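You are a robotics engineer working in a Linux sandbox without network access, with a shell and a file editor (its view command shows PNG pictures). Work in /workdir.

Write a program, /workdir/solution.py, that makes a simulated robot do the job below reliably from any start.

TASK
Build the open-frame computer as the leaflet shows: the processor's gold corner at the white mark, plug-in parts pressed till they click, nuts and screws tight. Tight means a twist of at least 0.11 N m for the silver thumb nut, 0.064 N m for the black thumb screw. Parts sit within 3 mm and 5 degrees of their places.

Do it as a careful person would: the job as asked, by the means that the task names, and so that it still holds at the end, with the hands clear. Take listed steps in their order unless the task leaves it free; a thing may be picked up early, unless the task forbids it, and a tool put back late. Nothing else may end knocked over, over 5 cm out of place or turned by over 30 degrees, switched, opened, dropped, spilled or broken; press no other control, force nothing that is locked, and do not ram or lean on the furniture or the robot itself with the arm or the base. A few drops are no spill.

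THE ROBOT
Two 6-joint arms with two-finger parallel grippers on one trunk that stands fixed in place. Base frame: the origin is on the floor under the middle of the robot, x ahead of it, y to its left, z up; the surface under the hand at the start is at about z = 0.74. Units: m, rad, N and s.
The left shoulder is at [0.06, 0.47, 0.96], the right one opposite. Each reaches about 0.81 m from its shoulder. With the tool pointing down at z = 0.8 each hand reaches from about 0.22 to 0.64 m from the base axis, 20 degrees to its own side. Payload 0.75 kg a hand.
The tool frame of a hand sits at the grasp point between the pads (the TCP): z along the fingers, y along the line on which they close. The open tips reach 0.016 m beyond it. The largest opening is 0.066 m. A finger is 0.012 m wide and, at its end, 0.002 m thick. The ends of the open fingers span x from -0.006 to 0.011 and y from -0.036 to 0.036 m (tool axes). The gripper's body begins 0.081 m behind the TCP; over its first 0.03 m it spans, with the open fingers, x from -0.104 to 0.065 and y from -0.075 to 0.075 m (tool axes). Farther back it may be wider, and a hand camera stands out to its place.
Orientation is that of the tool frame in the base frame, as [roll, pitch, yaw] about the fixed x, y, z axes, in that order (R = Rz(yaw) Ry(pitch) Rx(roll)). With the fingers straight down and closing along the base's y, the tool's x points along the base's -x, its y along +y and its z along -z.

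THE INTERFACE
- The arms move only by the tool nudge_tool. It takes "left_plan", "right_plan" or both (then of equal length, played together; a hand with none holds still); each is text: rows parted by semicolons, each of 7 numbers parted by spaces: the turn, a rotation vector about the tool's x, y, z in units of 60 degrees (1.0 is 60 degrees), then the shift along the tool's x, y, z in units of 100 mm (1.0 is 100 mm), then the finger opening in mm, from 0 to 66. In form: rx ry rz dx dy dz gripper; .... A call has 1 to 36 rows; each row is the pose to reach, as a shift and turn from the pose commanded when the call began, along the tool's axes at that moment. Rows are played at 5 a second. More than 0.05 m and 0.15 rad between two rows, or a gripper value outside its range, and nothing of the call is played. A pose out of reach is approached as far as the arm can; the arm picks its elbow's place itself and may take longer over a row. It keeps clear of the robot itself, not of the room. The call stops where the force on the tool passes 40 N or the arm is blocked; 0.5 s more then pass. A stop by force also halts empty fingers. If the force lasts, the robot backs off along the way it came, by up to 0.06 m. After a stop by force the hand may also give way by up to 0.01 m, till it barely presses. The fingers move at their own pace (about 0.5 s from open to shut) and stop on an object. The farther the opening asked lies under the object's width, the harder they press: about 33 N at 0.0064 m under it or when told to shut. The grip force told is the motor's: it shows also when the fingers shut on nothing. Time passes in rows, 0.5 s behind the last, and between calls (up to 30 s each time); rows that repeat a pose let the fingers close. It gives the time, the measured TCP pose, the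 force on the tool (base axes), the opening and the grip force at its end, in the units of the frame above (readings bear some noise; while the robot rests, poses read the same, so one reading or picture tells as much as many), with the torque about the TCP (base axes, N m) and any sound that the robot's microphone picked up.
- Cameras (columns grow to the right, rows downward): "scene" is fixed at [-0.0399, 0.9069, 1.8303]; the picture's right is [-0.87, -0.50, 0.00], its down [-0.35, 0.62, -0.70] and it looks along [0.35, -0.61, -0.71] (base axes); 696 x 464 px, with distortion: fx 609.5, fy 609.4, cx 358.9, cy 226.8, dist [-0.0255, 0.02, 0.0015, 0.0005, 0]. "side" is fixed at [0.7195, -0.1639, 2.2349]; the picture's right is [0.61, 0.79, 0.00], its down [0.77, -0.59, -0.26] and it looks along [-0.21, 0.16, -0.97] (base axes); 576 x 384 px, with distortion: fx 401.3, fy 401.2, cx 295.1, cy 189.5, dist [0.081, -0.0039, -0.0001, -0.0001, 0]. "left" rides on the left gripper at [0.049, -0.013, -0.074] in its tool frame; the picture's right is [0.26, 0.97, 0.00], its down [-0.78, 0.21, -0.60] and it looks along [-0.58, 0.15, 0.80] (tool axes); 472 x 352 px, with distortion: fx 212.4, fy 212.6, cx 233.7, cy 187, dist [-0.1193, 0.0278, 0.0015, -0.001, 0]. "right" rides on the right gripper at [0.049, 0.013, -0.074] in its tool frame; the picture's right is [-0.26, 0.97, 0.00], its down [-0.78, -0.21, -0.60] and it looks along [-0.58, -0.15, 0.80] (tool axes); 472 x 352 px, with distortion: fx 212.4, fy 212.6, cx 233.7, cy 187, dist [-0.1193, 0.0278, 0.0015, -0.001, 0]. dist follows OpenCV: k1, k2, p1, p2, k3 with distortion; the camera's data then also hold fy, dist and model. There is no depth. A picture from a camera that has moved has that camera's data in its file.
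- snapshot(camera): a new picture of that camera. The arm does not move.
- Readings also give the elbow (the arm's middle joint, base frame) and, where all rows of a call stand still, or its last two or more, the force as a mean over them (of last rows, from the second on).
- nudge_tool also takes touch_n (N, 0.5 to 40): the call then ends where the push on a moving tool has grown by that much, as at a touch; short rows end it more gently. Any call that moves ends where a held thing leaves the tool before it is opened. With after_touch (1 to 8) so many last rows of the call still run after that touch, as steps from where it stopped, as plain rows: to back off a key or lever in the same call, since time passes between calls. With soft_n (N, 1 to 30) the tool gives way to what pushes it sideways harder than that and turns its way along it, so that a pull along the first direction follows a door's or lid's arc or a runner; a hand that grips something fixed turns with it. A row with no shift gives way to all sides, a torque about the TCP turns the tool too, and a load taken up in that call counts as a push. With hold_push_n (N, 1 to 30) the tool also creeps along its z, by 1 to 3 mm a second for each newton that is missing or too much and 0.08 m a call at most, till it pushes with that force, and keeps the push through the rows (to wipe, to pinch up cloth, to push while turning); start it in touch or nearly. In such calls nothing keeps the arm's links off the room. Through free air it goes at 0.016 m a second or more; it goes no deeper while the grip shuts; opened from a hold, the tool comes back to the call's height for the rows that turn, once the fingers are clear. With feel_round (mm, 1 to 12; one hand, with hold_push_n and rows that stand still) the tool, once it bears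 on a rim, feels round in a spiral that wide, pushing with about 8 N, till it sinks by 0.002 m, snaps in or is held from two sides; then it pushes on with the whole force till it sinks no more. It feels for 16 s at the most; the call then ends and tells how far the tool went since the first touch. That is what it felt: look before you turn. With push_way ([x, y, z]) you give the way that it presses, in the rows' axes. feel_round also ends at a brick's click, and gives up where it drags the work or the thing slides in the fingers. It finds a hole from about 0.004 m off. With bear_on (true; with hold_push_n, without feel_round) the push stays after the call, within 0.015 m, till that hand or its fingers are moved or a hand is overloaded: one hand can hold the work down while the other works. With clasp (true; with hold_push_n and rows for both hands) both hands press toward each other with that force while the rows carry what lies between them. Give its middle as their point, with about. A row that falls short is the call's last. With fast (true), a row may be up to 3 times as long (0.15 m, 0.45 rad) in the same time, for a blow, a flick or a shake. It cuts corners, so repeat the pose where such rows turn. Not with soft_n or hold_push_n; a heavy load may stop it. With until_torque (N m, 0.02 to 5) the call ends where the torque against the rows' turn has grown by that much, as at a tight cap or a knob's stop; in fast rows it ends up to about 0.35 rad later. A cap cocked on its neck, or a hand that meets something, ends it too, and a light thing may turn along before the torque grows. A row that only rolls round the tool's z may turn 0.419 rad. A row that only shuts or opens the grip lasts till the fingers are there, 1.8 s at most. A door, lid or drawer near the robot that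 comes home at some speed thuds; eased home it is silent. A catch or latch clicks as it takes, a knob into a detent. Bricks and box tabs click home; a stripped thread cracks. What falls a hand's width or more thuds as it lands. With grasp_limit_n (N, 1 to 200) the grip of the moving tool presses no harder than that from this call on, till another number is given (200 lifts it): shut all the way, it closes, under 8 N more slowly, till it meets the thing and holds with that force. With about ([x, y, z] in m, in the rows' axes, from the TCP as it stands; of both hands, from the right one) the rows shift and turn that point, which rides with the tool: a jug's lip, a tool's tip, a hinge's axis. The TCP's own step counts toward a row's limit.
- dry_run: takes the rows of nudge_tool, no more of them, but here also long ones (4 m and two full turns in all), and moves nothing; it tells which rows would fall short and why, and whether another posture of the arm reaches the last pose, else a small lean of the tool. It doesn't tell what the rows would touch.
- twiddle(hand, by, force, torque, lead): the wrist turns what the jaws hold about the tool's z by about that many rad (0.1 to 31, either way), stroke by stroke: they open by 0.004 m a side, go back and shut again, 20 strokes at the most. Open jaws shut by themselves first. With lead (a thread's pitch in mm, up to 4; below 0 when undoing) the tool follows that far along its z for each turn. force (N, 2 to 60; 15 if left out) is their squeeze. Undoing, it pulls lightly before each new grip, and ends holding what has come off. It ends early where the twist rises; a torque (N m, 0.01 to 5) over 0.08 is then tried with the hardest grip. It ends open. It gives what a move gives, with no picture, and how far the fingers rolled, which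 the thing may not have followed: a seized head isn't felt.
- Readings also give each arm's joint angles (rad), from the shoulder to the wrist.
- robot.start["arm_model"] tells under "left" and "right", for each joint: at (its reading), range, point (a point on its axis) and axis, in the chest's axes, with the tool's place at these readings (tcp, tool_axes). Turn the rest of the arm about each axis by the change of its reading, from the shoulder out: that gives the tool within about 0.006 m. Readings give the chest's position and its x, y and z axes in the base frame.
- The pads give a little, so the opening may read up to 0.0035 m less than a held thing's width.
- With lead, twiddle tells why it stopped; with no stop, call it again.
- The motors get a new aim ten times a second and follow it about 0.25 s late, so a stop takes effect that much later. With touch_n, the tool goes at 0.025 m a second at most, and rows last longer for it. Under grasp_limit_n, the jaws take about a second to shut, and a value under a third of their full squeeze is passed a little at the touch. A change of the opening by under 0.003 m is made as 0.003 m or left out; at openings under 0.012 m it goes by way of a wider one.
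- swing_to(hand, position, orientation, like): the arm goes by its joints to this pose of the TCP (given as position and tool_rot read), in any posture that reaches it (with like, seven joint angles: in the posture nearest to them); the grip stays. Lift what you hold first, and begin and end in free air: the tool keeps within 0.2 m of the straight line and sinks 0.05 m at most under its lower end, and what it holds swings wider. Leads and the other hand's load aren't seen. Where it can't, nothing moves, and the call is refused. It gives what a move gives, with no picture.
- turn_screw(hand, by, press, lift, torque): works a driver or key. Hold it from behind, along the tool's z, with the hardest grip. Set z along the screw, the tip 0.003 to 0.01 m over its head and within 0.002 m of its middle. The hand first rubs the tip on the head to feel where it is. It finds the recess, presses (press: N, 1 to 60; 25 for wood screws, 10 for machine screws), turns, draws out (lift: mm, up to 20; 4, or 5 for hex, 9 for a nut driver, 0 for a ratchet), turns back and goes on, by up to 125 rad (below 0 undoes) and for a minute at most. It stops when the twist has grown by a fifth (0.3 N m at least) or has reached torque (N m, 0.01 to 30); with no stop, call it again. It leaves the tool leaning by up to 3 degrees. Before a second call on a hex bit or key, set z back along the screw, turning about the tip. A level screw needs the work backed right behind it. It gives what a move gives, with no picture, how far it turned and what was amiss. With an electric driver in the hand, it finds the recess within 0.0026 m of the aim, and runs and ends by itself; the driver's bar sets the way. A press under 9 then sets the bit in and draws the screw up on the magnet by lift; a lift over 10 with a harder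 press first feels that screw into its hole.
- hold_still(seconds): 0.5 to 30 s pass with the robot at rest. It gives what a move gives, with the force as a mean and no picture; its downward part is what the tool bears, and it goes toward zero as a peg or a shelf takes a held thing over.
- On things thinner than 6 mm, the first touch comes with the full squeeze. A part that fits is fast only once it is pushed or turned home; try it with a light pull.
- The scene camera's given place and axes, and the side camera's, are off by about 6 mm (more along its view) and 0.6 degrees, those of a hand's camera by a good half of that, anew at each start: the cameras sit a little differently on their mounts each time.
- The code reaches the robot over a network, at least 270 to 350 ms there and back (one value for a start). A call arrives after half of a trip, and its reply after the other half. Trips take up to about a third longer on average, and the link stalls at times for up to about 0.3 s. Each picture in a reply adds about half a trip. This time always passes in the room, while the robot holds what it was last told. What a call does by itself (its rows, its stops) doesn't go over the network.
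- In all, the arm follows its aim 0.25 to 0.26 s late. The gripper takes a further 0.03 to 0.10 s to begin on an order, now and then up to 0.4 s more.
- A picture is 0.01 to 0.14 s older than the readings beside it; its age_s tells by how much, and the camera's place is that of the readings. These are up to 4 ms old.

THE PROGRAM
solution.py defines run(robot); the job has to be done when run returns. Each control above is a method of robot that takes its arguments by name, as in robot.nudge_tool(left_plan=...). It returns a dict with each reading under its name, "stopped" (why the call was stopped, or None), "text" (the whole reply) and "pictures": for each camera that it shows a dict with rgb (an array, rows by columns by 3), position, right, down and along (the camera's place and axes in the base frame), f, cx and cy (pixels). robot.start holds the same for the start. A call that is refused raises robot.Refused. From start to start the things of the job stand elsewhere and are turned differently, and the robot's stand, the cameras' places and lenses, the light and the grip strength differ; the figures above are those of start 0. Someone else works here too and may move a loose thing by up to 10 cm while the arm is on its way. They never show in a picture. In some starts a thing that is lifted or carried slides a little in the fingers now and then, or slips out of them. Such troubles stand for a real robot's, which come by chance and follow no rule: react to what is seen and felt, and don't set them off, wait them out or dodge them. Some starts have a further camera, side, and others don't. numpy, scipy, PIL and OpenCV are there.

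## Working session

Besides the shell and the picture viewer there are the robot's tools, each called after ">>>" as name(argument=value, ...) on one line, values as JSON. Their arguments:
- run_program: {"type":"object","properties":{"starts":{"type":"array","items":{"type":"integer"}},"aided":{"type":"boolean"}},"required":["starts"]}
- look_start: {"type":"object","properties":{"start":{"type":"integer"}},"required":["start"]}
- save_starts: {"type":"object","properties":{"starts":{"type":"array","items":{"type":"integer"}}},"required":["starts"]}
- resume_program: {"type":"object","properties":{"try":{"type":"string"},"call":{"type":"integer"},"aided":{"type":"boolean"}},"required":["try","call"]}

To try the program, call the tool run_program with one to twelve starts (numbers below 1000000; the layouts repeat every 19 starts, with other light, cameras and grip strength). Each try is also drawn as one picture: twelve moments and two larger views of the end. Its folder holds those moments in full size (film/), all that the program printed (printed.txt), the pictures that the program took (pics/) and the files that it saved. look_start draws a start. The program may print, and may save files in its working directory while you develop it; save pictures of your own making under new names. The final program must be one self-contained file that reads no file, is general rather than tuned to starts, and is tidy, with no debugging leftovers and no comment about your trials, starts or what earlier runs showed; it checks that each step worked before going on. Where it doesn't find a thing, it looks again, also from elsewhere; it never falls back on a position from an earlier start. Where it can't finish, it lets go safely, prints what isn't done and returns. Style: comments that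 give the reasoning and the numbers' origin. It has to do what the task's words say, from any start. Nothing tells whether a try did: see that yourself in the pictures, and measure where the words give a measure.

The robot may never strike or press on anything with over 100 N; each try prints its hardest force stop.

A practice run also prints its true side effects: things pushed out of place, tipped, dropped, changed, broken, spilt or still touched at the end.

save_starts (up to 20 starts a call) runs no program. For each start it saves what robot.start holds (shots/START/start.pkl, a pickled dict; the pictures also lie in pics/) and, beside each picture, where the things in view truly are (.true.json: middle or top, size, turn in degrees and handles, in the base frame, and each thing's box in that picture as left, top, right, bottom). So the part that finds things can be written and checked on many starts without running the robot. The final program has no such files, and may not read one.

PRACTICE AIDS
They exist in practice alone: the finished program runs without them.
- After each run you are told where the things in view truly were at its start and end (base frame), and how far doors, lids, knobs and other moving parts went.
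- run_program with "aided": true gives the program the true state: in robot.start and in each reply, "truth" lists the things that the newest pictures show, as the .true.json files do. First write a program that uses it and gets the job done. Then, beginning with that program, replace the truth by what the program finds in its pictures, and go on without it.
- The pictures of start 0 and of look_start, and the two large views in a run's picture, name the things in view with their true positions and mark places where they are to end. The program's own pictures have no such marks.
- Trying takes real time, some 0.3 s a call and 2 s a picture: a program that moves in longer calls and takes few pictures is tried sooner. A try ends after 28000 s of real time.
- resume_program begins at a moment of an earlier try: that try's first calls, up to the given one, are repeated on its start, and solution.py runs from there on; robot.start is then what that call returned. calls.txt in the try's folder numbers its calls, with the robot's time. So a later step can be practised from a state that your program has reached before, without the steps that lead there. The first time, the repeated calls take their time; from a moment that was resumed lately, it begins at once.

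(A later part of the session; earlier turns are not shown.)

>>> run_program(starts=[5,8,9,19,6,2,23,15,17,11,35,18], aided=true)

```text
start 5: the program ran to its end; ended at 518 s after 210 calls; force stops 0; side effects: none; picture: runs/018_start5/film.png
truly, at the start (base frame, m): processor middle [0.275, 0.284, 0.756], turned -93.0 degrees; red socket frame middle [0.376, -0.359, 0.757], turned -87.0 degrees; cooler fan middle [0.4, 0.273, 0.792], turned -93.0 degrees; silver thumb nut middle [0.281, -0.28, 0.749], turned 4.0 degrees; silver thumb nut middle [0.307, -0.372, 0.753], turned -87.0 degrees; gold heat shield middle [0.335, 0.281, 0.752], turned -93.0 degrees; memory module middle [0.336, 0.186, 0.765], turned -93.0 degrees; memory module middle [0.334, 0.138, 0.765], turned -93.0 degrees; tower cooler middle [0.539, 0.321, 0.781], turned 146.0 degrees; sound card middle [0.457, -0.428, 0.8], turned -87.0 degrees; graphics card middle [0.657, -0.459, 0.758], turned -74.0 degrees; black thumb screw middle [0.253, -0.434, 0.747], turned -90.0 degrees; black thumb screw middle [0.285, -0.479, 0.753], turned -13.0 degrees; purple system disk middle [0.484, 0.144, 0.796], turned -93.0 degrees; open computer frame middle [0.407, -0.09, 0.801], turned -90.0 degrees; memory holder middle [0.388, 0.223, 0.754], turned -93.0 degrees
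truly, at the end (base frame, m): processor middle [0.275, 0.284, 0.756], turned -93.0 degrees; red socket frame middle [0.366, -0.101, 0.767], turned -90.0 degrees; cooler fan middle [0.4, 0.273, 0.792], turned -93.0 degrees; silver thumb nut middle [0.341, -0.168, 0.767], turned -37.0 degrees; silver thumb nut middle [0.365, -0.145, 0.777], turned -126.0 degrees; gold heat shield middle [0.335, 0.281, 0.752], turned -93.0 degrees; memory module middle [0.336, 0.186, 0.765], turned -93.0 degrees; memory module middle [0.334, 0.138, 0.765], turned -93.0 degrees; tower cooler middle [0.539, 0.321, 0.781], turned 146.0 degrees; sound card middle [0.457, -0.429, 0.8], turned -87.0 degrees; graphics card middle [0.657, -0.459, 0.758], turned -74.0 degrees; black thumb screw middle [0.253, -0.434, 0.747], turned -90.0 degrees; black thumb screw middle [0.285, -0.48, 0.753], turned -13.0 degrees; purple system disk middle [0.484, 0.144, 0.796], turned -93.0 degrees; open computer frame middle [0.417, -0.078, 0.801], turned -90.0 degrees; memory holder middle [0.388, 0.223, 0.754], turned -93.0 degrees

start 8: the program ran to its end; ended at 517 s after 209 calls; force stops 1, the hardest at 43 N; side effects: none; picture: runs/018_start8/film.png
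truly, at the start (base frame, m): processor middle [0.297, 0.375, 0.756], turned -90.0 degrees; red socket frame middle [0.362, -0.255, 0.757], turned -90.0 degrees; cooler fan middle [0.597, 0.358, 0.786], turned 72.0 degrees; silver thumb nut middle [0.25, -0.241, 0.749], turned -92.0 degrees; silver thumb nut middle [0.278, -0.295, 0.753], turned -95.0 degrees; gold heat shield middle [0.357, 0.375, 0.752], turned -90.0 degrees; memory module middle [0.362, 0.28, 0.765], turned -90.0 degrees; memory module middle [0.362, 0.232, 0.765], turned -90.0 degrees; tower cooler middle [0.512, 0.37, 0.807], turned -90.0 degrees; sound card middle [0.439, -0.328, 0.8], turned -90.0 degrees; graphics card middle [0.594, -0.317, 0.762], turned -72.0 degrees; black thumb screw middle [0.26, -0.341, 0.753], turned 43.0 degrees; black thumb screw middle [0.262, -0.408, 0.753], turned -50.0 degrees; purple system disk middle [0.512, 0.245, 0.796], turned -90.0 degrees; card holder middle [0.412, -0.3, 0.761], turned -90.0 degrees; open computer frame middle [0.407, 0.01, 0.801], turned -90.0 degrees
truly, at the end (base frame, m): processor middle [0.297, 0.375, 0.756], turned -90.0 degrees; red socket frame middle [0.354, -0.014, 0.767], turned 90.0 degrees; cooler fan middle [0.597, 0.358, 0.786], turned 72.0 degrees; silver thumb nut middle [0.25, -0.241, 0.749], turned -92.0 degrees; silver thumb nut middle [0.354, -0.057, 0.777], turned 120.0 degrees; gold heat shield middle [0.357, 0.375, 0.752], turned -90.0 degrees; memory module middle [0.362, 0.28, 0.765], turned -90.0 degrees; memory module middle [0.362, 0.232, 0.765], turned -90.0 degrees; tower cooler middle [0.512, 0.37, 0.807], turned -90.0 degrees; sound card middle [0.44, -0.328, 0.8], turned -90.0 degrees; graphics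 card middle [0.594, -0.317, 0.762], turned -71.0 degrees; black thumb screw middle [0.26, -0.342, 0.753], turned 51.0 degrees; black thumb screw middle [0.263, -0.41, 0.753], turned -50.0 degrees; purple system disk middle [0.512, 0.245, 0.796], turned -90.0 degrees; card holder middle [0.412, -0.3, 0.761], turned -90.0 degrees; open computer frame middle [0.406, 0.009, 0.801], turned -90.0 degrees

start 9: the program ran to its end; ended at 480 s after 187 calls; force stops 0; side effects: none; picture: runs/018_start9/film.png
truly, at the start (base frame, m): processor middle [0.295, 0.385, 0.756], turned -91.0 degrees; red socket frame middle [0.362, -0.255, 0.757], turned -90.0 degrees; cooler fan middle [0.42, 0.377, 0.792], turned -91.0 degrees; silver thumb nut middle [0.243, -0.197, 0.749], turned -87.0 degrees; silver thumb nut middle [0.294, -0.281, 0.753], turned 134.0 degrees; gold heat shield middle [0.355, 0.384, 0.752], turned -91.0 degrees; memory module middle [0.358, 0.289, 0.765], turned -91.0 degrees; memory module middle [0.357, 0.241, 0.765], turned -91.0 degrees; tower cooler middle [0.6, 0.349, 0.78], turned -24.0 degrees; sound card middle [0.439, -0.328, 0.8], turned -90.0 degrees; graphics card middle [0.572, -0.27, 0.764], turned 19.0 degrees; black thumb screw middle [0.269, -0.331, 0.753], turned 61.0 degrees; black thumb screw middle [0.328, -0.4, 0.753], turned 13.0 degrees; purple system disk middle [0.508, 0.251, 0.796], turned -91.0 degrees; open computer frame middle [0.407, 0.01, 0.801], turned -90.0 degrees; card holder middle [0.412, -0.3, 0.761], turned -90.0 degrees
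truly, at the end (base frame, m): processor middle [0.295, 0.385, 0.756], turned -91.0 degrees; red socket frame middle [0.354, -0.013, 0.767], turned 90.0 degrees; cooler fan middle [0.42, 0.377, 0.792], turned -91.0 degrees; silver thumb nut middle [0.243, -0.197, 0.749], turned -87.0 degrees; silver thumb nut middle [0.355, -0.056, 0.777], turned -27.0 degrees; gold heat shield middle [0.355, 0.384, 0.752], turned -91.0 degrees; memory module middle [0.358, 0.289, 0.765], turned -91.0 degrees; memory module middle [0.357, 0.241, 0.765], turned -91.0 degrees; tower cooler middle [0.6, 0.349, 0.78], turned -24.0 degrees; sound card middle [0.439, -0.328, 0.8], turned -90.0 degrees; graphics card middle [0.572, -0.27, 0.764], turned 19.0 degrees; black thumb screw middle [0.269, -0.331, 0.753], turned 61.0 degrees; purple system disk middle [0.508, 0.251, 0.796], turned -91.0 degrees; card holder middle [0.412, -0.3, 0.761], turned -90.0 degrees; open computer frame middle [0.407, 0.01, 0.801], turned -90.0 degrees; memory holder middle [0.409, 0.328, 0.754], turned -91.0 degrees

start 19: the program ran to its end; ended at 542 s after 227 calls; force stops 0; side effects: none; picture: runs/018_start19/film.png
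truly, at the start (base frame, m): processor middle [0.284, 0.387, 0.756], turned -90.0 degrees; red socket frame middle [0.362, -0.255, 0.757], turned -90.0 degrees; cooler fan middle [0.409, 0.383, 0.792], turned -90.0 degrees; silver thumb nut middle [0.289, -0.178, 0.749], turned -22.0 degrees; silver thumb nut middle [0.303, -0.228, 0.753], turned 112.0 degrees; gold heat shield middle [0.344, 0.387, 0.752], turned -90.0 degrees; memory module middle [0.349, 0.292, 0.765], turned -90.0 degrees; memory module middle [0.35, 0.244, 0.765], turned -90.0 degrees; tower cooler middle [0.71, 0.345, 0.776], turned 101.0 degrees; sound card middle [0.439, -0.328, 0.8], turned -90.0 degrees; graphics card middle [0.606, -0.264, 0.762], turned -96.0 degrees; black thumb screw middle [0.263, -0.358, 0.753], turned 54.0 degrees; black thumb screw middle [0.312, -0.406, 0.753], turned 115.0 degrees; purple system disk middle [0.499, 0.258, 0.796], turned -90.0 degrees; card holder middle [0.412, -0.3, 0.761], turned -90.0 degrees; open computer frame middle [0.407, 0.01, 0.801], turned -90.0 degrees
truly, at the end (base frame, m): processor middle [0.284, 0.387, 0.756], turned -90.0 degrees; red socket frame middle [0.354, -0.014, 0.767], turned 90.0 degrees; cooler fan middle [0.409, 0.383, 0.792], turned -90.0 degrees; silver thumb nut middle [0.35, -0.055, 0.791], turned -110.0 degrees; silver thumb nut middle [0.355, -0.057, 0.777], turned 2.0 degrees; gold heat shield middle [0.344, 0.387, 0.752], turned -90.0 degrees; memory module middle [0.349, 0.292, 0.765], turned -90.0 degrees; memory module middle [0.35, 0.244, 0.765], turned -90.0 degrees; tower cooler middle [0.71, 0.345, 0.776], turned 101.0 degrees; sound card middle [0.439, -0.329, 0.8], turned -89.0 degrees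; graphics card middle [0.606, -0.264, 0.762], turned -96.0 degrees; black thumb screw middle [0.264, -0.36, 0.753], turned 56.0 degrees; black thumb screw middle [0.312, -0.408, 0.753], turned 116.0 degrees; purple system disk middle [0.499, 0.258, 0.796], turned -90.0 degrees; open computer frame middle [0.407, 0.009, 0.801], turned -90.0 degrees; card holder middle [0.412, -0.302, 0.761], turned -89.0 degrees

start 6: the program ran to its end; ended at 318 s after 106 calls; force stops 0; side effects: none; picture: runs/018_start6/film.png
truly, at the start (base frame, m): processor middle [0.297, 0.375, 0.756], turned -90.0 degrees; red socket frame middle [0.362, -0.255, 0.757], turned -90.0 degrees; cooler fan middle [0.602, 0.378, 0.786], turned -129.0 degrees; silver thumb nut middle [0.27, -0.186, 0.753], turned 32.0 degrees; silver thumb nut middle [0.311, -0.266, 0.753], turned -96.0 degrees; gold heat shield middle [0.357, 0.375, 0.752], turned -90.0 degrees; memory module middle [0.362, 0.28, 0.765], turned -90.0 degrees; memory module middle [0.362, 0.232, 0.765], turned -90.0 degrees; tower cooler middle [0.512, 0.37, 0.807], turned -90.0 degrees; sound card middle [0.439, -0.328, 0.8], turned -90.0 degrees; graphics card middle [0.558, -0.295, 0.765], turned 168.0 degrees; black thumb screw middle [0.305, -0.298, 0.753], turned 13.0 degrees; black thumb screw middle [0.273, -0.342, 0.753], turned 166.0 degrees; purple system disk middle [0.512, 0.245, 0.796], turned -90.0 degrees; open computer frame middle [0.407, 0.01, 0.801], turned -90.0 degrees; card holder middle [0.412, -0.3, 0.761], turned -90.0 degrees
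truly, at the end (base frame, m): processor middle [0.297, 0.375, 0.756], turned -90.0 degrees; red socket frame middle [0.359, -0.255, 0.757], turned -90.0 degrees; cooler fan middle [0.602, 0.378, 0.786], turned -129.0 degrees; silver thumb nut middle [0.268, -0.174, 0.749], turned -1.0 degrees; silver thumb nut middle [0.308, -0.265, 0.753], turned -96.0 degrees; gold heat shield middle [0.357, 0.375, 0.752], turned -90.0 degrees; memory module middle [0.362, 0.28, 0.765], turned -90.0 degrees; memory module middle [0.362, 0.232, 0.765], turned -90.0 degrees; tower cooler middle [0.512, 0.37, 0.807], turned -90.0 degrees; sound card middle [0.436, -0.327, 0.8], turned -90.0 degrees; graphics card middle [0.407, -0.474, 0.762], turned 32.0 degrees; black thumb screw middle [0.302, -0.299, 0.753], turned -79.0 degrees; black thumb screw middle [0.269, -0.343, 0.753], turned -97.0 degrees; purple system disk middle [0.512, 0.245, 0.796], turned -90.0 degrees; card holder middle [0.409, -0.299, 0.761], turned -90.0 degrees; green jack plug middle [0.517, 0.498, 0.747], turned -101.0 degrees

start 2: the program ran to its end; ended at 153 s after 45 calls; force stops 0; side effects: rig graphics is still touched; picture: runs/018_start2/film.png
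truly, at the start (base frame, m): processor middle [0.297, 0.325, 0.756], turned -90.0 degrees; red socket frame middle [0.362, -0.305, 0.757], turned -90.0 degrees; cooler fan middle [0.593, 0.296, 0.786], turned -94.0 degrees; silver thumb nut middle [0.286, -0.243, 0.753], turned -34.0 degrees; silver thumb nut middle [0.292, -0.315, 0.753], turned -90.0 degrees; gold heat shield middle [0.357, 0.325, 0.752], turned -90.0 degrees; memory module middle [0.362, 0.23, 0.765], turned -90.0 degrees; memory module middle [0.362, 0.182, 0.765], turned -90.0 degrees; tower cooler middle [0.512, 0.32, 0.807], turned -90.0 degrees; sound card middle [0.439, -0.378, 0.8], turned -90.0 degrees; graphics card middle [0.57, -0.351, 0.764], turned 171.0 degrees; black thumb screw middle [0.271, -0.373, 0.753], turned -146.0 degrees; black thumb screw middle [0.255, -0.415, 0.747], turned -68.0 degrees; purple system disk middle [0.512, 0.195, 0.796], turned -90.0 degrees; card holder middle [0.412, -0.35, 0.761], turned -90.0 degrees; open computer frame middle [0.407, -0.04, 0.801], turned -90.0 degrees
truly, at the end (base frame, m): processor middle [0.297, 0.325, 0.756], turned -90.0 degrees; red socket frame middle [0.361, -0.303, 0.757], turned -89.0 degrees; cooler fan middle [0.593, 0.296, 0.786], turned -94.0 degrees; silver thumb nut middle [0.284, -0.242, 0.753], turned -34.0 degrees; silver thumb nut middle [0.291, -0.314, 0.753], turned -89.0 degrees; gold heat shield middle [0.357, 0.325, 0.752], turned -90.0 degrees; memory module middle [0.362, 0.23, 0.765], turned -90.0 degrees; memory module middle [0.362, 0.182, 0.765], turned -90.0 degrees; tower cooler middle [0.512, 0.32, 0.807], turned -90.0 degrees; sound card middle [0.439, -0.375, 0.8], turned -89.0 degrees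; graphics card middle [0.63, -0.34, 0.843], turned -95.0 degrees; black thumb screw middle [0.271, -0.373, 0.753], turned -73.0 degrees; black thumb screw middle [0.255, -0.415, 0.747], turned -68.0 degrees; purple system disk middle [0.512, 0.195, 0.796], turned -90.0 degrees; memory holder middle [0.412, 0.27, 0.754], turned -90.0 degrees; computer leaflet middle [0.796, -0.278, 0.873], turned -91.0 degrees

start 23: the program ran to its end; ended at 305 s after 113 calls; force stops 0; side effects: none; picture: runs/018_start23/film.png
truly, at the start (base frame, m): processor middle [0.297, 0.375, 0.756], turned -90.0 degrees; red socket frame middle [0.362, -0.255, 0.757], turned -90.0 degrees; cooler fan middle [0.422, 0.37, 0.792], turned -90.0 degrees; silver thumb nut middle [0.267, -0.209, 0.753], turned -107.0 degrees; silver thumb nut middle [0.253, -0.286, 0.748], turned -5.0 degrees; gold heat shield middle [0.357, 0.375, 0.752], turned -90.0 degrees; memory module middle [0.362, 0.28, 0.765], turned -90.0 degrees; memory module middle [0.362, 0.232, 0.765], turned -90.0 degrees; tower cooler middle [0.554, 0.398, 0.781], turned -105.0 degrees; sound card middle [0.439, -0.328, 0.8], turned -90.0 degrees; graphics card middle [0.594, -0.293, 0.763], turned -134.0 degrees; black thumb screw middle [0.222, -0.322, 0.747], turned 136.0 degrees; black thumb screw middle [0.248, -0.4, 0.747], turned 149.0 degrees; purple system disk middle [0.512, 0.245, 0.796], turned -90.0 degrees; open computer frame middle [0.407, 0.01, 0.801], turned -90.0 degrees; card holder middle [0.412, -0.3, 0.761], turned -90.0 degrees
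truly, at the end (base frame, m): processor middle [0.297, 0.375, 0.756], turned -90.0 degrees; red socket frame middle [0.362, -0.255, 0.757], turned -90.0 degrees; cooler fan middle [0.422, 0.37, 0.792], turned -90.0 degrees; silver thumb nut middle [0.267, -0.209, 0.753], turned -107.0 degrees; silver thumb nut middle [0.253, -0.286, 0.748], turned -5.0 degrees; gold heat shield middle [0.357, 0.375, 0.752], turned -90.0 degrees; memory module middle [0.362, 0.28, 0.765], turned -90.0 degrees; memory module middle [0.362, 0.232, 0.765], turned -90.0 degrees; tower cooler middle [0.554, 0.398, 0.781], turned -105.0 degrees; sound card middle [0.439, -0.328, 0.8], turned -90.0 degrees; graphics card middle [0.461, -0.041, 0.812], turned -90.0 degrees; black thumb screw middle [0.222, -0.322, 0.747], turned 136.0 degrees; black thumb screw middle [0.248, -0.4, 0.747], turned 149.0 degrees; purple system disk middle [0.512, 0.245, 0.796], turned -90.0 degrees; card holder middle [0.412, -0.3, 0.761], turned -90.0 degrees; open computer frame middle [0.407, 0.011, 0.801], turned -90.0 degrees

start 15: the program ran to its end; ended at 630 s after 249 calls; force stops 0; side effects: none; picture: runs/018_start15/film.png
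truly, at the start (base frame, m): processor middle [0.347, 0.425, 0.756], turned -90.0 degrees; red socket frame middle [0.412, -0.205, 0.757], turned -90.0 degrees; cooler fan middle [0.472, 0.42, 0.792], turned -90.0 degrees; silver thumb nut middle [0.304, -0.13, 0.747], turned 55.0 degrees; silver thumb nut middle [0.342, -0.215, 0.753], turned -90.0 degrees; gold heat shield middle [0.407, 0.425, 0.752], turned -90.0 degrees; memory module middle [0.412, 0.33, 0.765], turned -90.0 degrees; memory module middle [0.412, 0.282, 0.765], turned -90.0 degrees; tower cooler middle [0.642, 0.466, 0.78], turned -142.0 degrees; sound card middle [0.489, -0.278, 0.8], turned -90.0 degrees; graphics card middle [0.599, -0.247, 0.765], turned 168.0 degrees; black thumb screw middle [0.304, -0.25, 0.747], turned -90.0 degrees; black thumb screw middle [0.368, -0.358, 0.753], turned 129.0 degrees; purple system disk middle [0.562, 0.295, 0.796], turned -90.0 degrees; card holder middle [0.462, -0.25, 0.761], turned -90.0 degrees; open computer frame middle [0.457, 0.06, 0.801], turned -90.0 degrees
truly, at the end (base frame, m): processor middle [0.347, 0.425, 0.756], turned -90.0 degrees; red socket frame middle [0.413, -0.202, 0.757], turned -90.0 degrees; cooler fan middle [0.472, 0.42, 0.792], turned -90.0 degrees; silver thumb nut middle [0.304, -0.13, 0.747], turned 55.0 degrees; silver thumb nut middle [0.343, -0.211, 0.753], turned -90.0 degrees; gold heat shield middle [0.407, 0.425, 0.752], turned -90.0 degrees; memory module middle [0.412, 0.33, 0.765], turned -90.0 degrees; memory module middle [0.412, 0.282, 0.765], turned -90.0 degrees; tower cooler middle [0.642, 0.466, 0.78], turned -142.0 degrees; sound card middle [0.49, -0.274, 0.8], turned -91.0 degrees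; graphics card middle [0.508, 0.005, 0.812], turned -91.0 degrees; black thumb screw middle [0.304, -0.25, 0.747], turned -90.0 degrees; black thumb screw middle [0.499, -0.082, 0.868], turned -112.0 degrees; purple system disk middle [0.562, 0.295, 0.796], turned -90.0 degrees; card holder middle [0.462, -0.247, 0.761], turned -90.0 degrees; open computer frame middle [0.455, 0.058, 0.801], turned -91.0 degrees

start 17: the program ran to its end; ended at 317 s after 111 calls; force stops 1, the hardest at 40 N; side effects: none; picture: runs/018_start17/film.png
truly, at the start (base frame, m): processor middle [0.248, 0.428, 0.756], turned -83.0 degrees; red socket frame middle [0.312, -0.205, 0.757], turned -90.0 degrees; cooler fan middle [0.373, 0.438, 0.792], turned -83.0 degrees; silver thumb nut middle [0.259, -0.199, 0.753], turned 156.0 degrees; silver thumb nut middle [0.204, -0.239, 0.748], turned 55.0 degrees; gold heat shield middle [0.308, 0.435, 0.752], turned -83.0 degrees; memory module middle [0.324, 0.341, 0.765], turned -83.0 degrees; memory module middle [0.33, 0.294, 0.765], turned -83.0 degrees; tower cooler middle [0.532, 0.429, 0.781], turned -111.0 degrees; sound card middle [0.389, -0.278, 0.8], turned -90.0 degrees; graphics card middle [0.468, -0.249, 0.8], turned -90.0 degrees; black thumb screw middle [0.227, -0.295, 0.753], turned 30.0 degrees; black thumb screw middle [0.232, -0.36, 0.753], turned -132.0 degrees; purple system disk middle [0.478, 0.325, 0.796], turned -83.0 degrees; open computer frame middle [0.357, 0.06, 0.801], turned -90.0 degrees; memory holder middle [0.369, 0.387, 0.754], turned -83.0 degrees
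truly, at the end (base frame, m): processor middle [0.248, 0.428, 0.756], turned -83.0 degrees; red socket frame middle [0.312, -0.205, 0.757], turned -90.0 degrees; cooler fan middle [0.373, 0.438, 0.792], turned -83.0 degrees; silver thumb nut middle [0.259, -0.199, 0.753], turned 156.0 degrees; silver thumb nut middle [0.203, -0.239, 0.748], turned 55.0 degrees; gold heat shield middle [0.308, 0.435, 0.752], turned -83.0 degrees; memory module middle [0.324, 0.341, 0.765], turned -83.0 degrees; memory module middle [0.33, 0.294, 0.765], turned -83.0 degrees; tower cooler middle [0.532, 0.429, 0.781], turned -111.0 degrees; sound card middle [0.39, -0.278, 0.8], turned -90.0 degrees; graphics card middle [0.41, 0.008, 0.812], turned -90.0 degrees; black thumb screw middle [0.227, -0.295, 0.753], turned 30.0 degrees; black thumb screw middle [0.232, -0.36, 0.753], turned -132.0 degrees; purple system disk middle [0.478, 0.325, 0.796], turned -83.0 degrees; open computer frame middle [0.357, 0.06, 0.801], turned -90.0 degrees; card holder middle [0.362, -0.25, 0.761], turned -90.0 degrees

start 11: the program crashed; ended at 73 s after 21 calls; force stops 0; side effects: none; picture: runs/018_start11/film.png
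truly, at the start (base frame, m): processor middle [0.279, 0.394, 0.756], turned -94.0 degrees; red socket frame middle [0.362, -0.255, 0.757], turned -90.0 degrees; cooler fan middle [0.404, 0.38, 0.792], turned -94.0 degrees; silver thumb nut middle [0.272, -0.24, 0.753], turned 107.0 degrees; silver thumb nut middle [0.305, -0.277, 0.753], turned 140.0 degrees; gold heat shield middle [0.339, 0.39, 0.752], turned -94.0 degrees; memory module middle [0.338, 0.294, 0.765], turned -94.0 degrees; memory module middle [0.334, 0.247, 0.765], turned -94.0 degrees; tower cooler middle [0.584, 0.36, 0.778], turned -129.0 degrees; sound card middle [0.439, -0.328, 0.8], turned -90.0 degrees; graphics card middle [0.517, -0.299, 0.8], turned -90.0 degrees; black thumb screw middle [0.233, -0.319, 0.747], turned 24.0 degrees; black thumb screw middle [0.26, -0.387, 0.753], turned 69.0 degrees; purple system disk middle [0.485, 0.249, 0.796], turned -94.0 degrees; open computer frame middle [0.407, 0.01, 0.801], turned -90.0 degrees; card holder middle [0.412, -0.3, 0.761], turned -90.0 degrees
truly, at the end (base frame, m): processor middle [0.279, 0.394, 0.756], turned -94.0 degrees; red socket frame middle [0.362, -0.255, 0.757], turned -90.0 degrees; cooler fan middle [0.404, 0.38, 0.792], turned -94.0 degrees; silver thumb nut middle [0.272, -0.24, 0.753], turned 107.0 degrees; silver thumb nut middle [0.305, -0.277, 0.753], turned 140.0 degrees; gold heat shield middle [0.339, 0.39, 0.752], turned -94.0 degrees; memory module middle [0.338, 0.294, 0.765], turned -94.0 degrees; memory module middle [0.334, 0.247, 0.765], turned -94.0 degrees; tower cooler middle [0.584, 0.36, 0.778], turned -129.0 degrees; sound card middle [0.439, -0.328, 0.8], turned -90.0 degrees; graphics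 card middle [0.517, -0.299, 0.8], turned -90.0 degrees; black thumb screw middle [0.26, -0.387, 0.753], turned 69.0 degrees; purple system disk middle [0.485, 0.249, 0.796], turned -94.0 degrees; memory holder middle [0.39, 0.331, 0.754], turned -94.0 degrees; card holder middle [0.412, -0.3, 0.761], turned -90.0 degrees; green jack plug middle [0.517, 0.498, 0.747], turned -101.0 degrees
Traceback (most recent call last):
  File "solution.py", line 2227, in run
    if not B.label: B.survey(); B.mark('surveyed')
                    ~~~~~~~~^^
  File "solution.py", line 1597, in survey
    self.find_fixed(arm.side + ' tray', (beside - 0.12, beside + 0.12), views[arm], 0.42)
    ~~~~~~~~~~~~~~~^^^^^^^^^^^^^^^^^^^^^^^^^^^^^^^^^^^^^^^^^^^^^^^^^^^^^^^^^^^^^^^^^^^^^^
  File "solution.py", line 1582, in find_fixed
    raise Trouble(f'the {name} was not found')
<run_path>.Trouble: the right tray was not found

start 35: the program ran to its end; ended at 553 s after 237 calls; force stops 1, the hardest at 40 N; side effects: none; picture: runs/018_start35/film.png
truly, at the start (base frame, m): processor middle [0.295, 0.362, 0.756], turned -84.0 degrees; red socket frame middle [0.362, -0.255, 0.757], turned -90.0 degrees; cooler fan middle [0.42, 0.37, 0.792], turned -84.0 degrees; silver thumb nut middle [0.276, -0.216, 0.753], turned -143.0 degrees; silver thumb nut middle [0.292, -0.265, 0.753], turned -90.0 degrees; gold heat shield middle [0.354, 0.368, 0.752], turned -84.0 degrees; memory module middle [0.369, 0.274, 0.765], turned -84.0 degrees; memory module middle [0.374, 0.227, 0.765], turned -84.0 degrees; tower cooler middle [0.6, 0.35, 0.778], turned -90.0 degrees; sound card middle [0.439, -0.328, 0.8], turned -90.0 degrees; graphics card middle [0.57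, -0.302, 0.764], turned 134.0 degrees; black thumb screw middle [0.297, -0.3, 0.753], turned 50.0 degrees; black thumb screw middle [0.291, -0.406, 0.753], turned 79.0 degrees; purple system disk middle [0.522, 0.255, 0.796], turned -84.0 degrees; card holder middle [0.412, -0.3, 0.761], turned -90.0 degrees; open computer frame middle [0.407, 0.01, 0.801], turned -90.0 degrees
truly, at the end (base frame, m): processor middle [0.355, -0.012, 0.763], turned -90.0 degrees; red socket frame middle [0.362, -0.255, 0.757], turned -90.0 degrees; cooler fan middle [0.32, -0.013, 0.844], turned -90.0 degrees; silver thumb nut middle [0.276, -0.216, 0.753], turned -143.0 degrees; silver thumb nut middle [0.292, -0.265, 0.753], turned -90.0 degrees; gold heat shield middle [0.354, 0.368, 0.752], turned -84.0 degrees; memory module middle [0.369, 0.274, 0.765], turned -84.0 degrees; memory module middle [0.374, 0.227, 0.765], turned -84.0 degrees; tower cooler middle [0.34, -0.012, 0.827], turned -90.0 degrees; sound card middle [0.439, -0.328, 0.8], turned -90.0 degrees; graphics card middle [0.57, -0.302, 0.764], turned 134.0 degrees; black thumb screw middle [0.297, -0.3, 0.753], turned 50.0 degrees; black thumb screw middle [0.291, -0.406, 0.753], turned 79.0 degrees; purple system disk middle [0.522, 0.255, 0.796], turned -84.0 degrees; open computer frame middle [0.407, 0.011, 0.801], turned -90.0 degrees; card holder middle [0.412, -0.3, 0.761], turned -90.0 degrees

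start 18: the program ran to its end; ended at 469 s after 185 calls; force stops 1, the hardest at 40 N; side effects: none; picture: runs/018_start18/film.png
truly, at the start (base frame, m): processor middle [0.247, 0.425, 0.756], turned -90.0 degrees; red socket frame middle [0.317, -0.204, 0.757], turned -91.0 degrees; cooler fan middle [0.372, 0.42, 0.792], turned -90.0 degrees; silver thumb nut middle [0.236, -0.12, 0.749], turned 3.0 degrees; silver thumb nut middle [0.239, -0.177, 0.753], turned 43.0 degrees; gold heat shield middle [0.307, 0.425, 0.752], turned -90.0 degrees; memory module middle [0.312, 0.33, 0.765], turned -90.0 degrees; memory module middle [0.312, 0.282, 0.765], turned -90.0 degrees; tower cooler middle [0.537, 0.453, 0.781], turned 0.0 degrees; sound card middle [0.393, -0.279, 0.8], turned -91.0 degrees; graphics card middle [0.472, -0.252, 0.8], turned -91.0 degrees; black thumb screw middle [0.221, -0.256, 0.753], turned -168.0 degrees; black thumb screw middle [0.221, -0.301, 0.753], turned -167.0 degrees; purple system disk middle [0.462, 0.295, 0.796], turned -90.0 degrees; open computer frame middle [0.357, 0.06, 0.801], turned -90.0 degrees; memory holder middle [0.362, 0.37, 0.754], turned -90.0 degrees
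truly, at the end (base frame, m): processor middle [0.305, 0.038, 0.763], turned -90.0 degrees; red socket frame middle [0.317, -0.204, 0.757], turned -91.0 degrees; cooler fan middle [0.269, 0.038, 0.844], turned -89.0 degrees; silver thumb nut middle [0.236, -0.12, 0.749], turned 3.0 degrees; silver thumb nut middle [0.239, -0.177, 0.753], turned 43.0 degrees; gold heat shield middle [0.307, 0.425, 0.752], turned -90.0 degrees; memory module middle [0.312, 0.33, 0.765], turned -90.0 degrees; memory module middle [0.312, 0.282, 0.765], turned -90.0 degrees; tower cooler middle [0.29, 0.038, 0.827], turned -89.0 degrees; sound card middle [0.393, -0.279, 0.8], turned -91.0 degrees; graphics card middle [0.472, -0.252, 0.8], turned -91.0 degrees; black thumb screw middle [0.221, -0.256, 0.753], turned -168.0 degrees; black thumb screw middle [0.221, -0.301, 0.753], turned -167.0 degrees; purple system disk middle [0.462, 0.295, 0.796], turned -90.0 degrees; open computer frame middle [0.357, 0.061, 0.801], turned -90.0 degrees; card holder middle [0.366, -0.25, 0.761], turned -91.0 degrees
```

```bash
cd /workdir; ls; ls runs | tail -20; wc -l src/*.py dev/*.py
```

```text
dev
env.sh
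pics
runs
shots
show_true.py
solution.py
src
start0
states
016_start29
016_start48
017_start0
017_start1
017_start10
017_start16
017_start4
017_start7
018_start11
018_start15
018_start17
018_start18
018_start19
018_start2
018_start23
018_start35
018_start5
018_start6
018_start8
018_start9
   294 src/a_geom.py
    16 src/b_mat.py
   207 src/c_parts.py
   356 src/d_vision.py
    61 src/e_filter.py
   183 src/f_arm.py
    83 src/g_bench.py
   202 src/h_moves.py
   216 src/i_find.py
   264 src/j_hand.py
   238 src/k_build.py
    46 dev/arm0.py
    10 dev/build.py
    10 dev/crop.py
    50 dev/dry.py
    38 dev/e1.py
    30 dev/e2.py
    13 dev/e3.py
    23 dev/e4.py
    27 dev/e5.py
    96 dev/fitm.py
    16 dev/ident.py
    49 dev/kin.py
    20 dev/logs.py
    18 dev/mock.py
    20 dev/refit.py
    29 dev/replay.py
    23 dev/sagfit.py
    14 dev/sheet.py
    39 dev/show.py
    19 dev/small.py
    13 dev/t2.py
    22 dev/tie.py
    39 dev/util.py
    52 dev/wrap.py
    18 dev/x1.py
    85 dev/x2.py
    14 dev/x3.py
    33 dev/x4.py
    70 dev/x5.py
  3056 total
```

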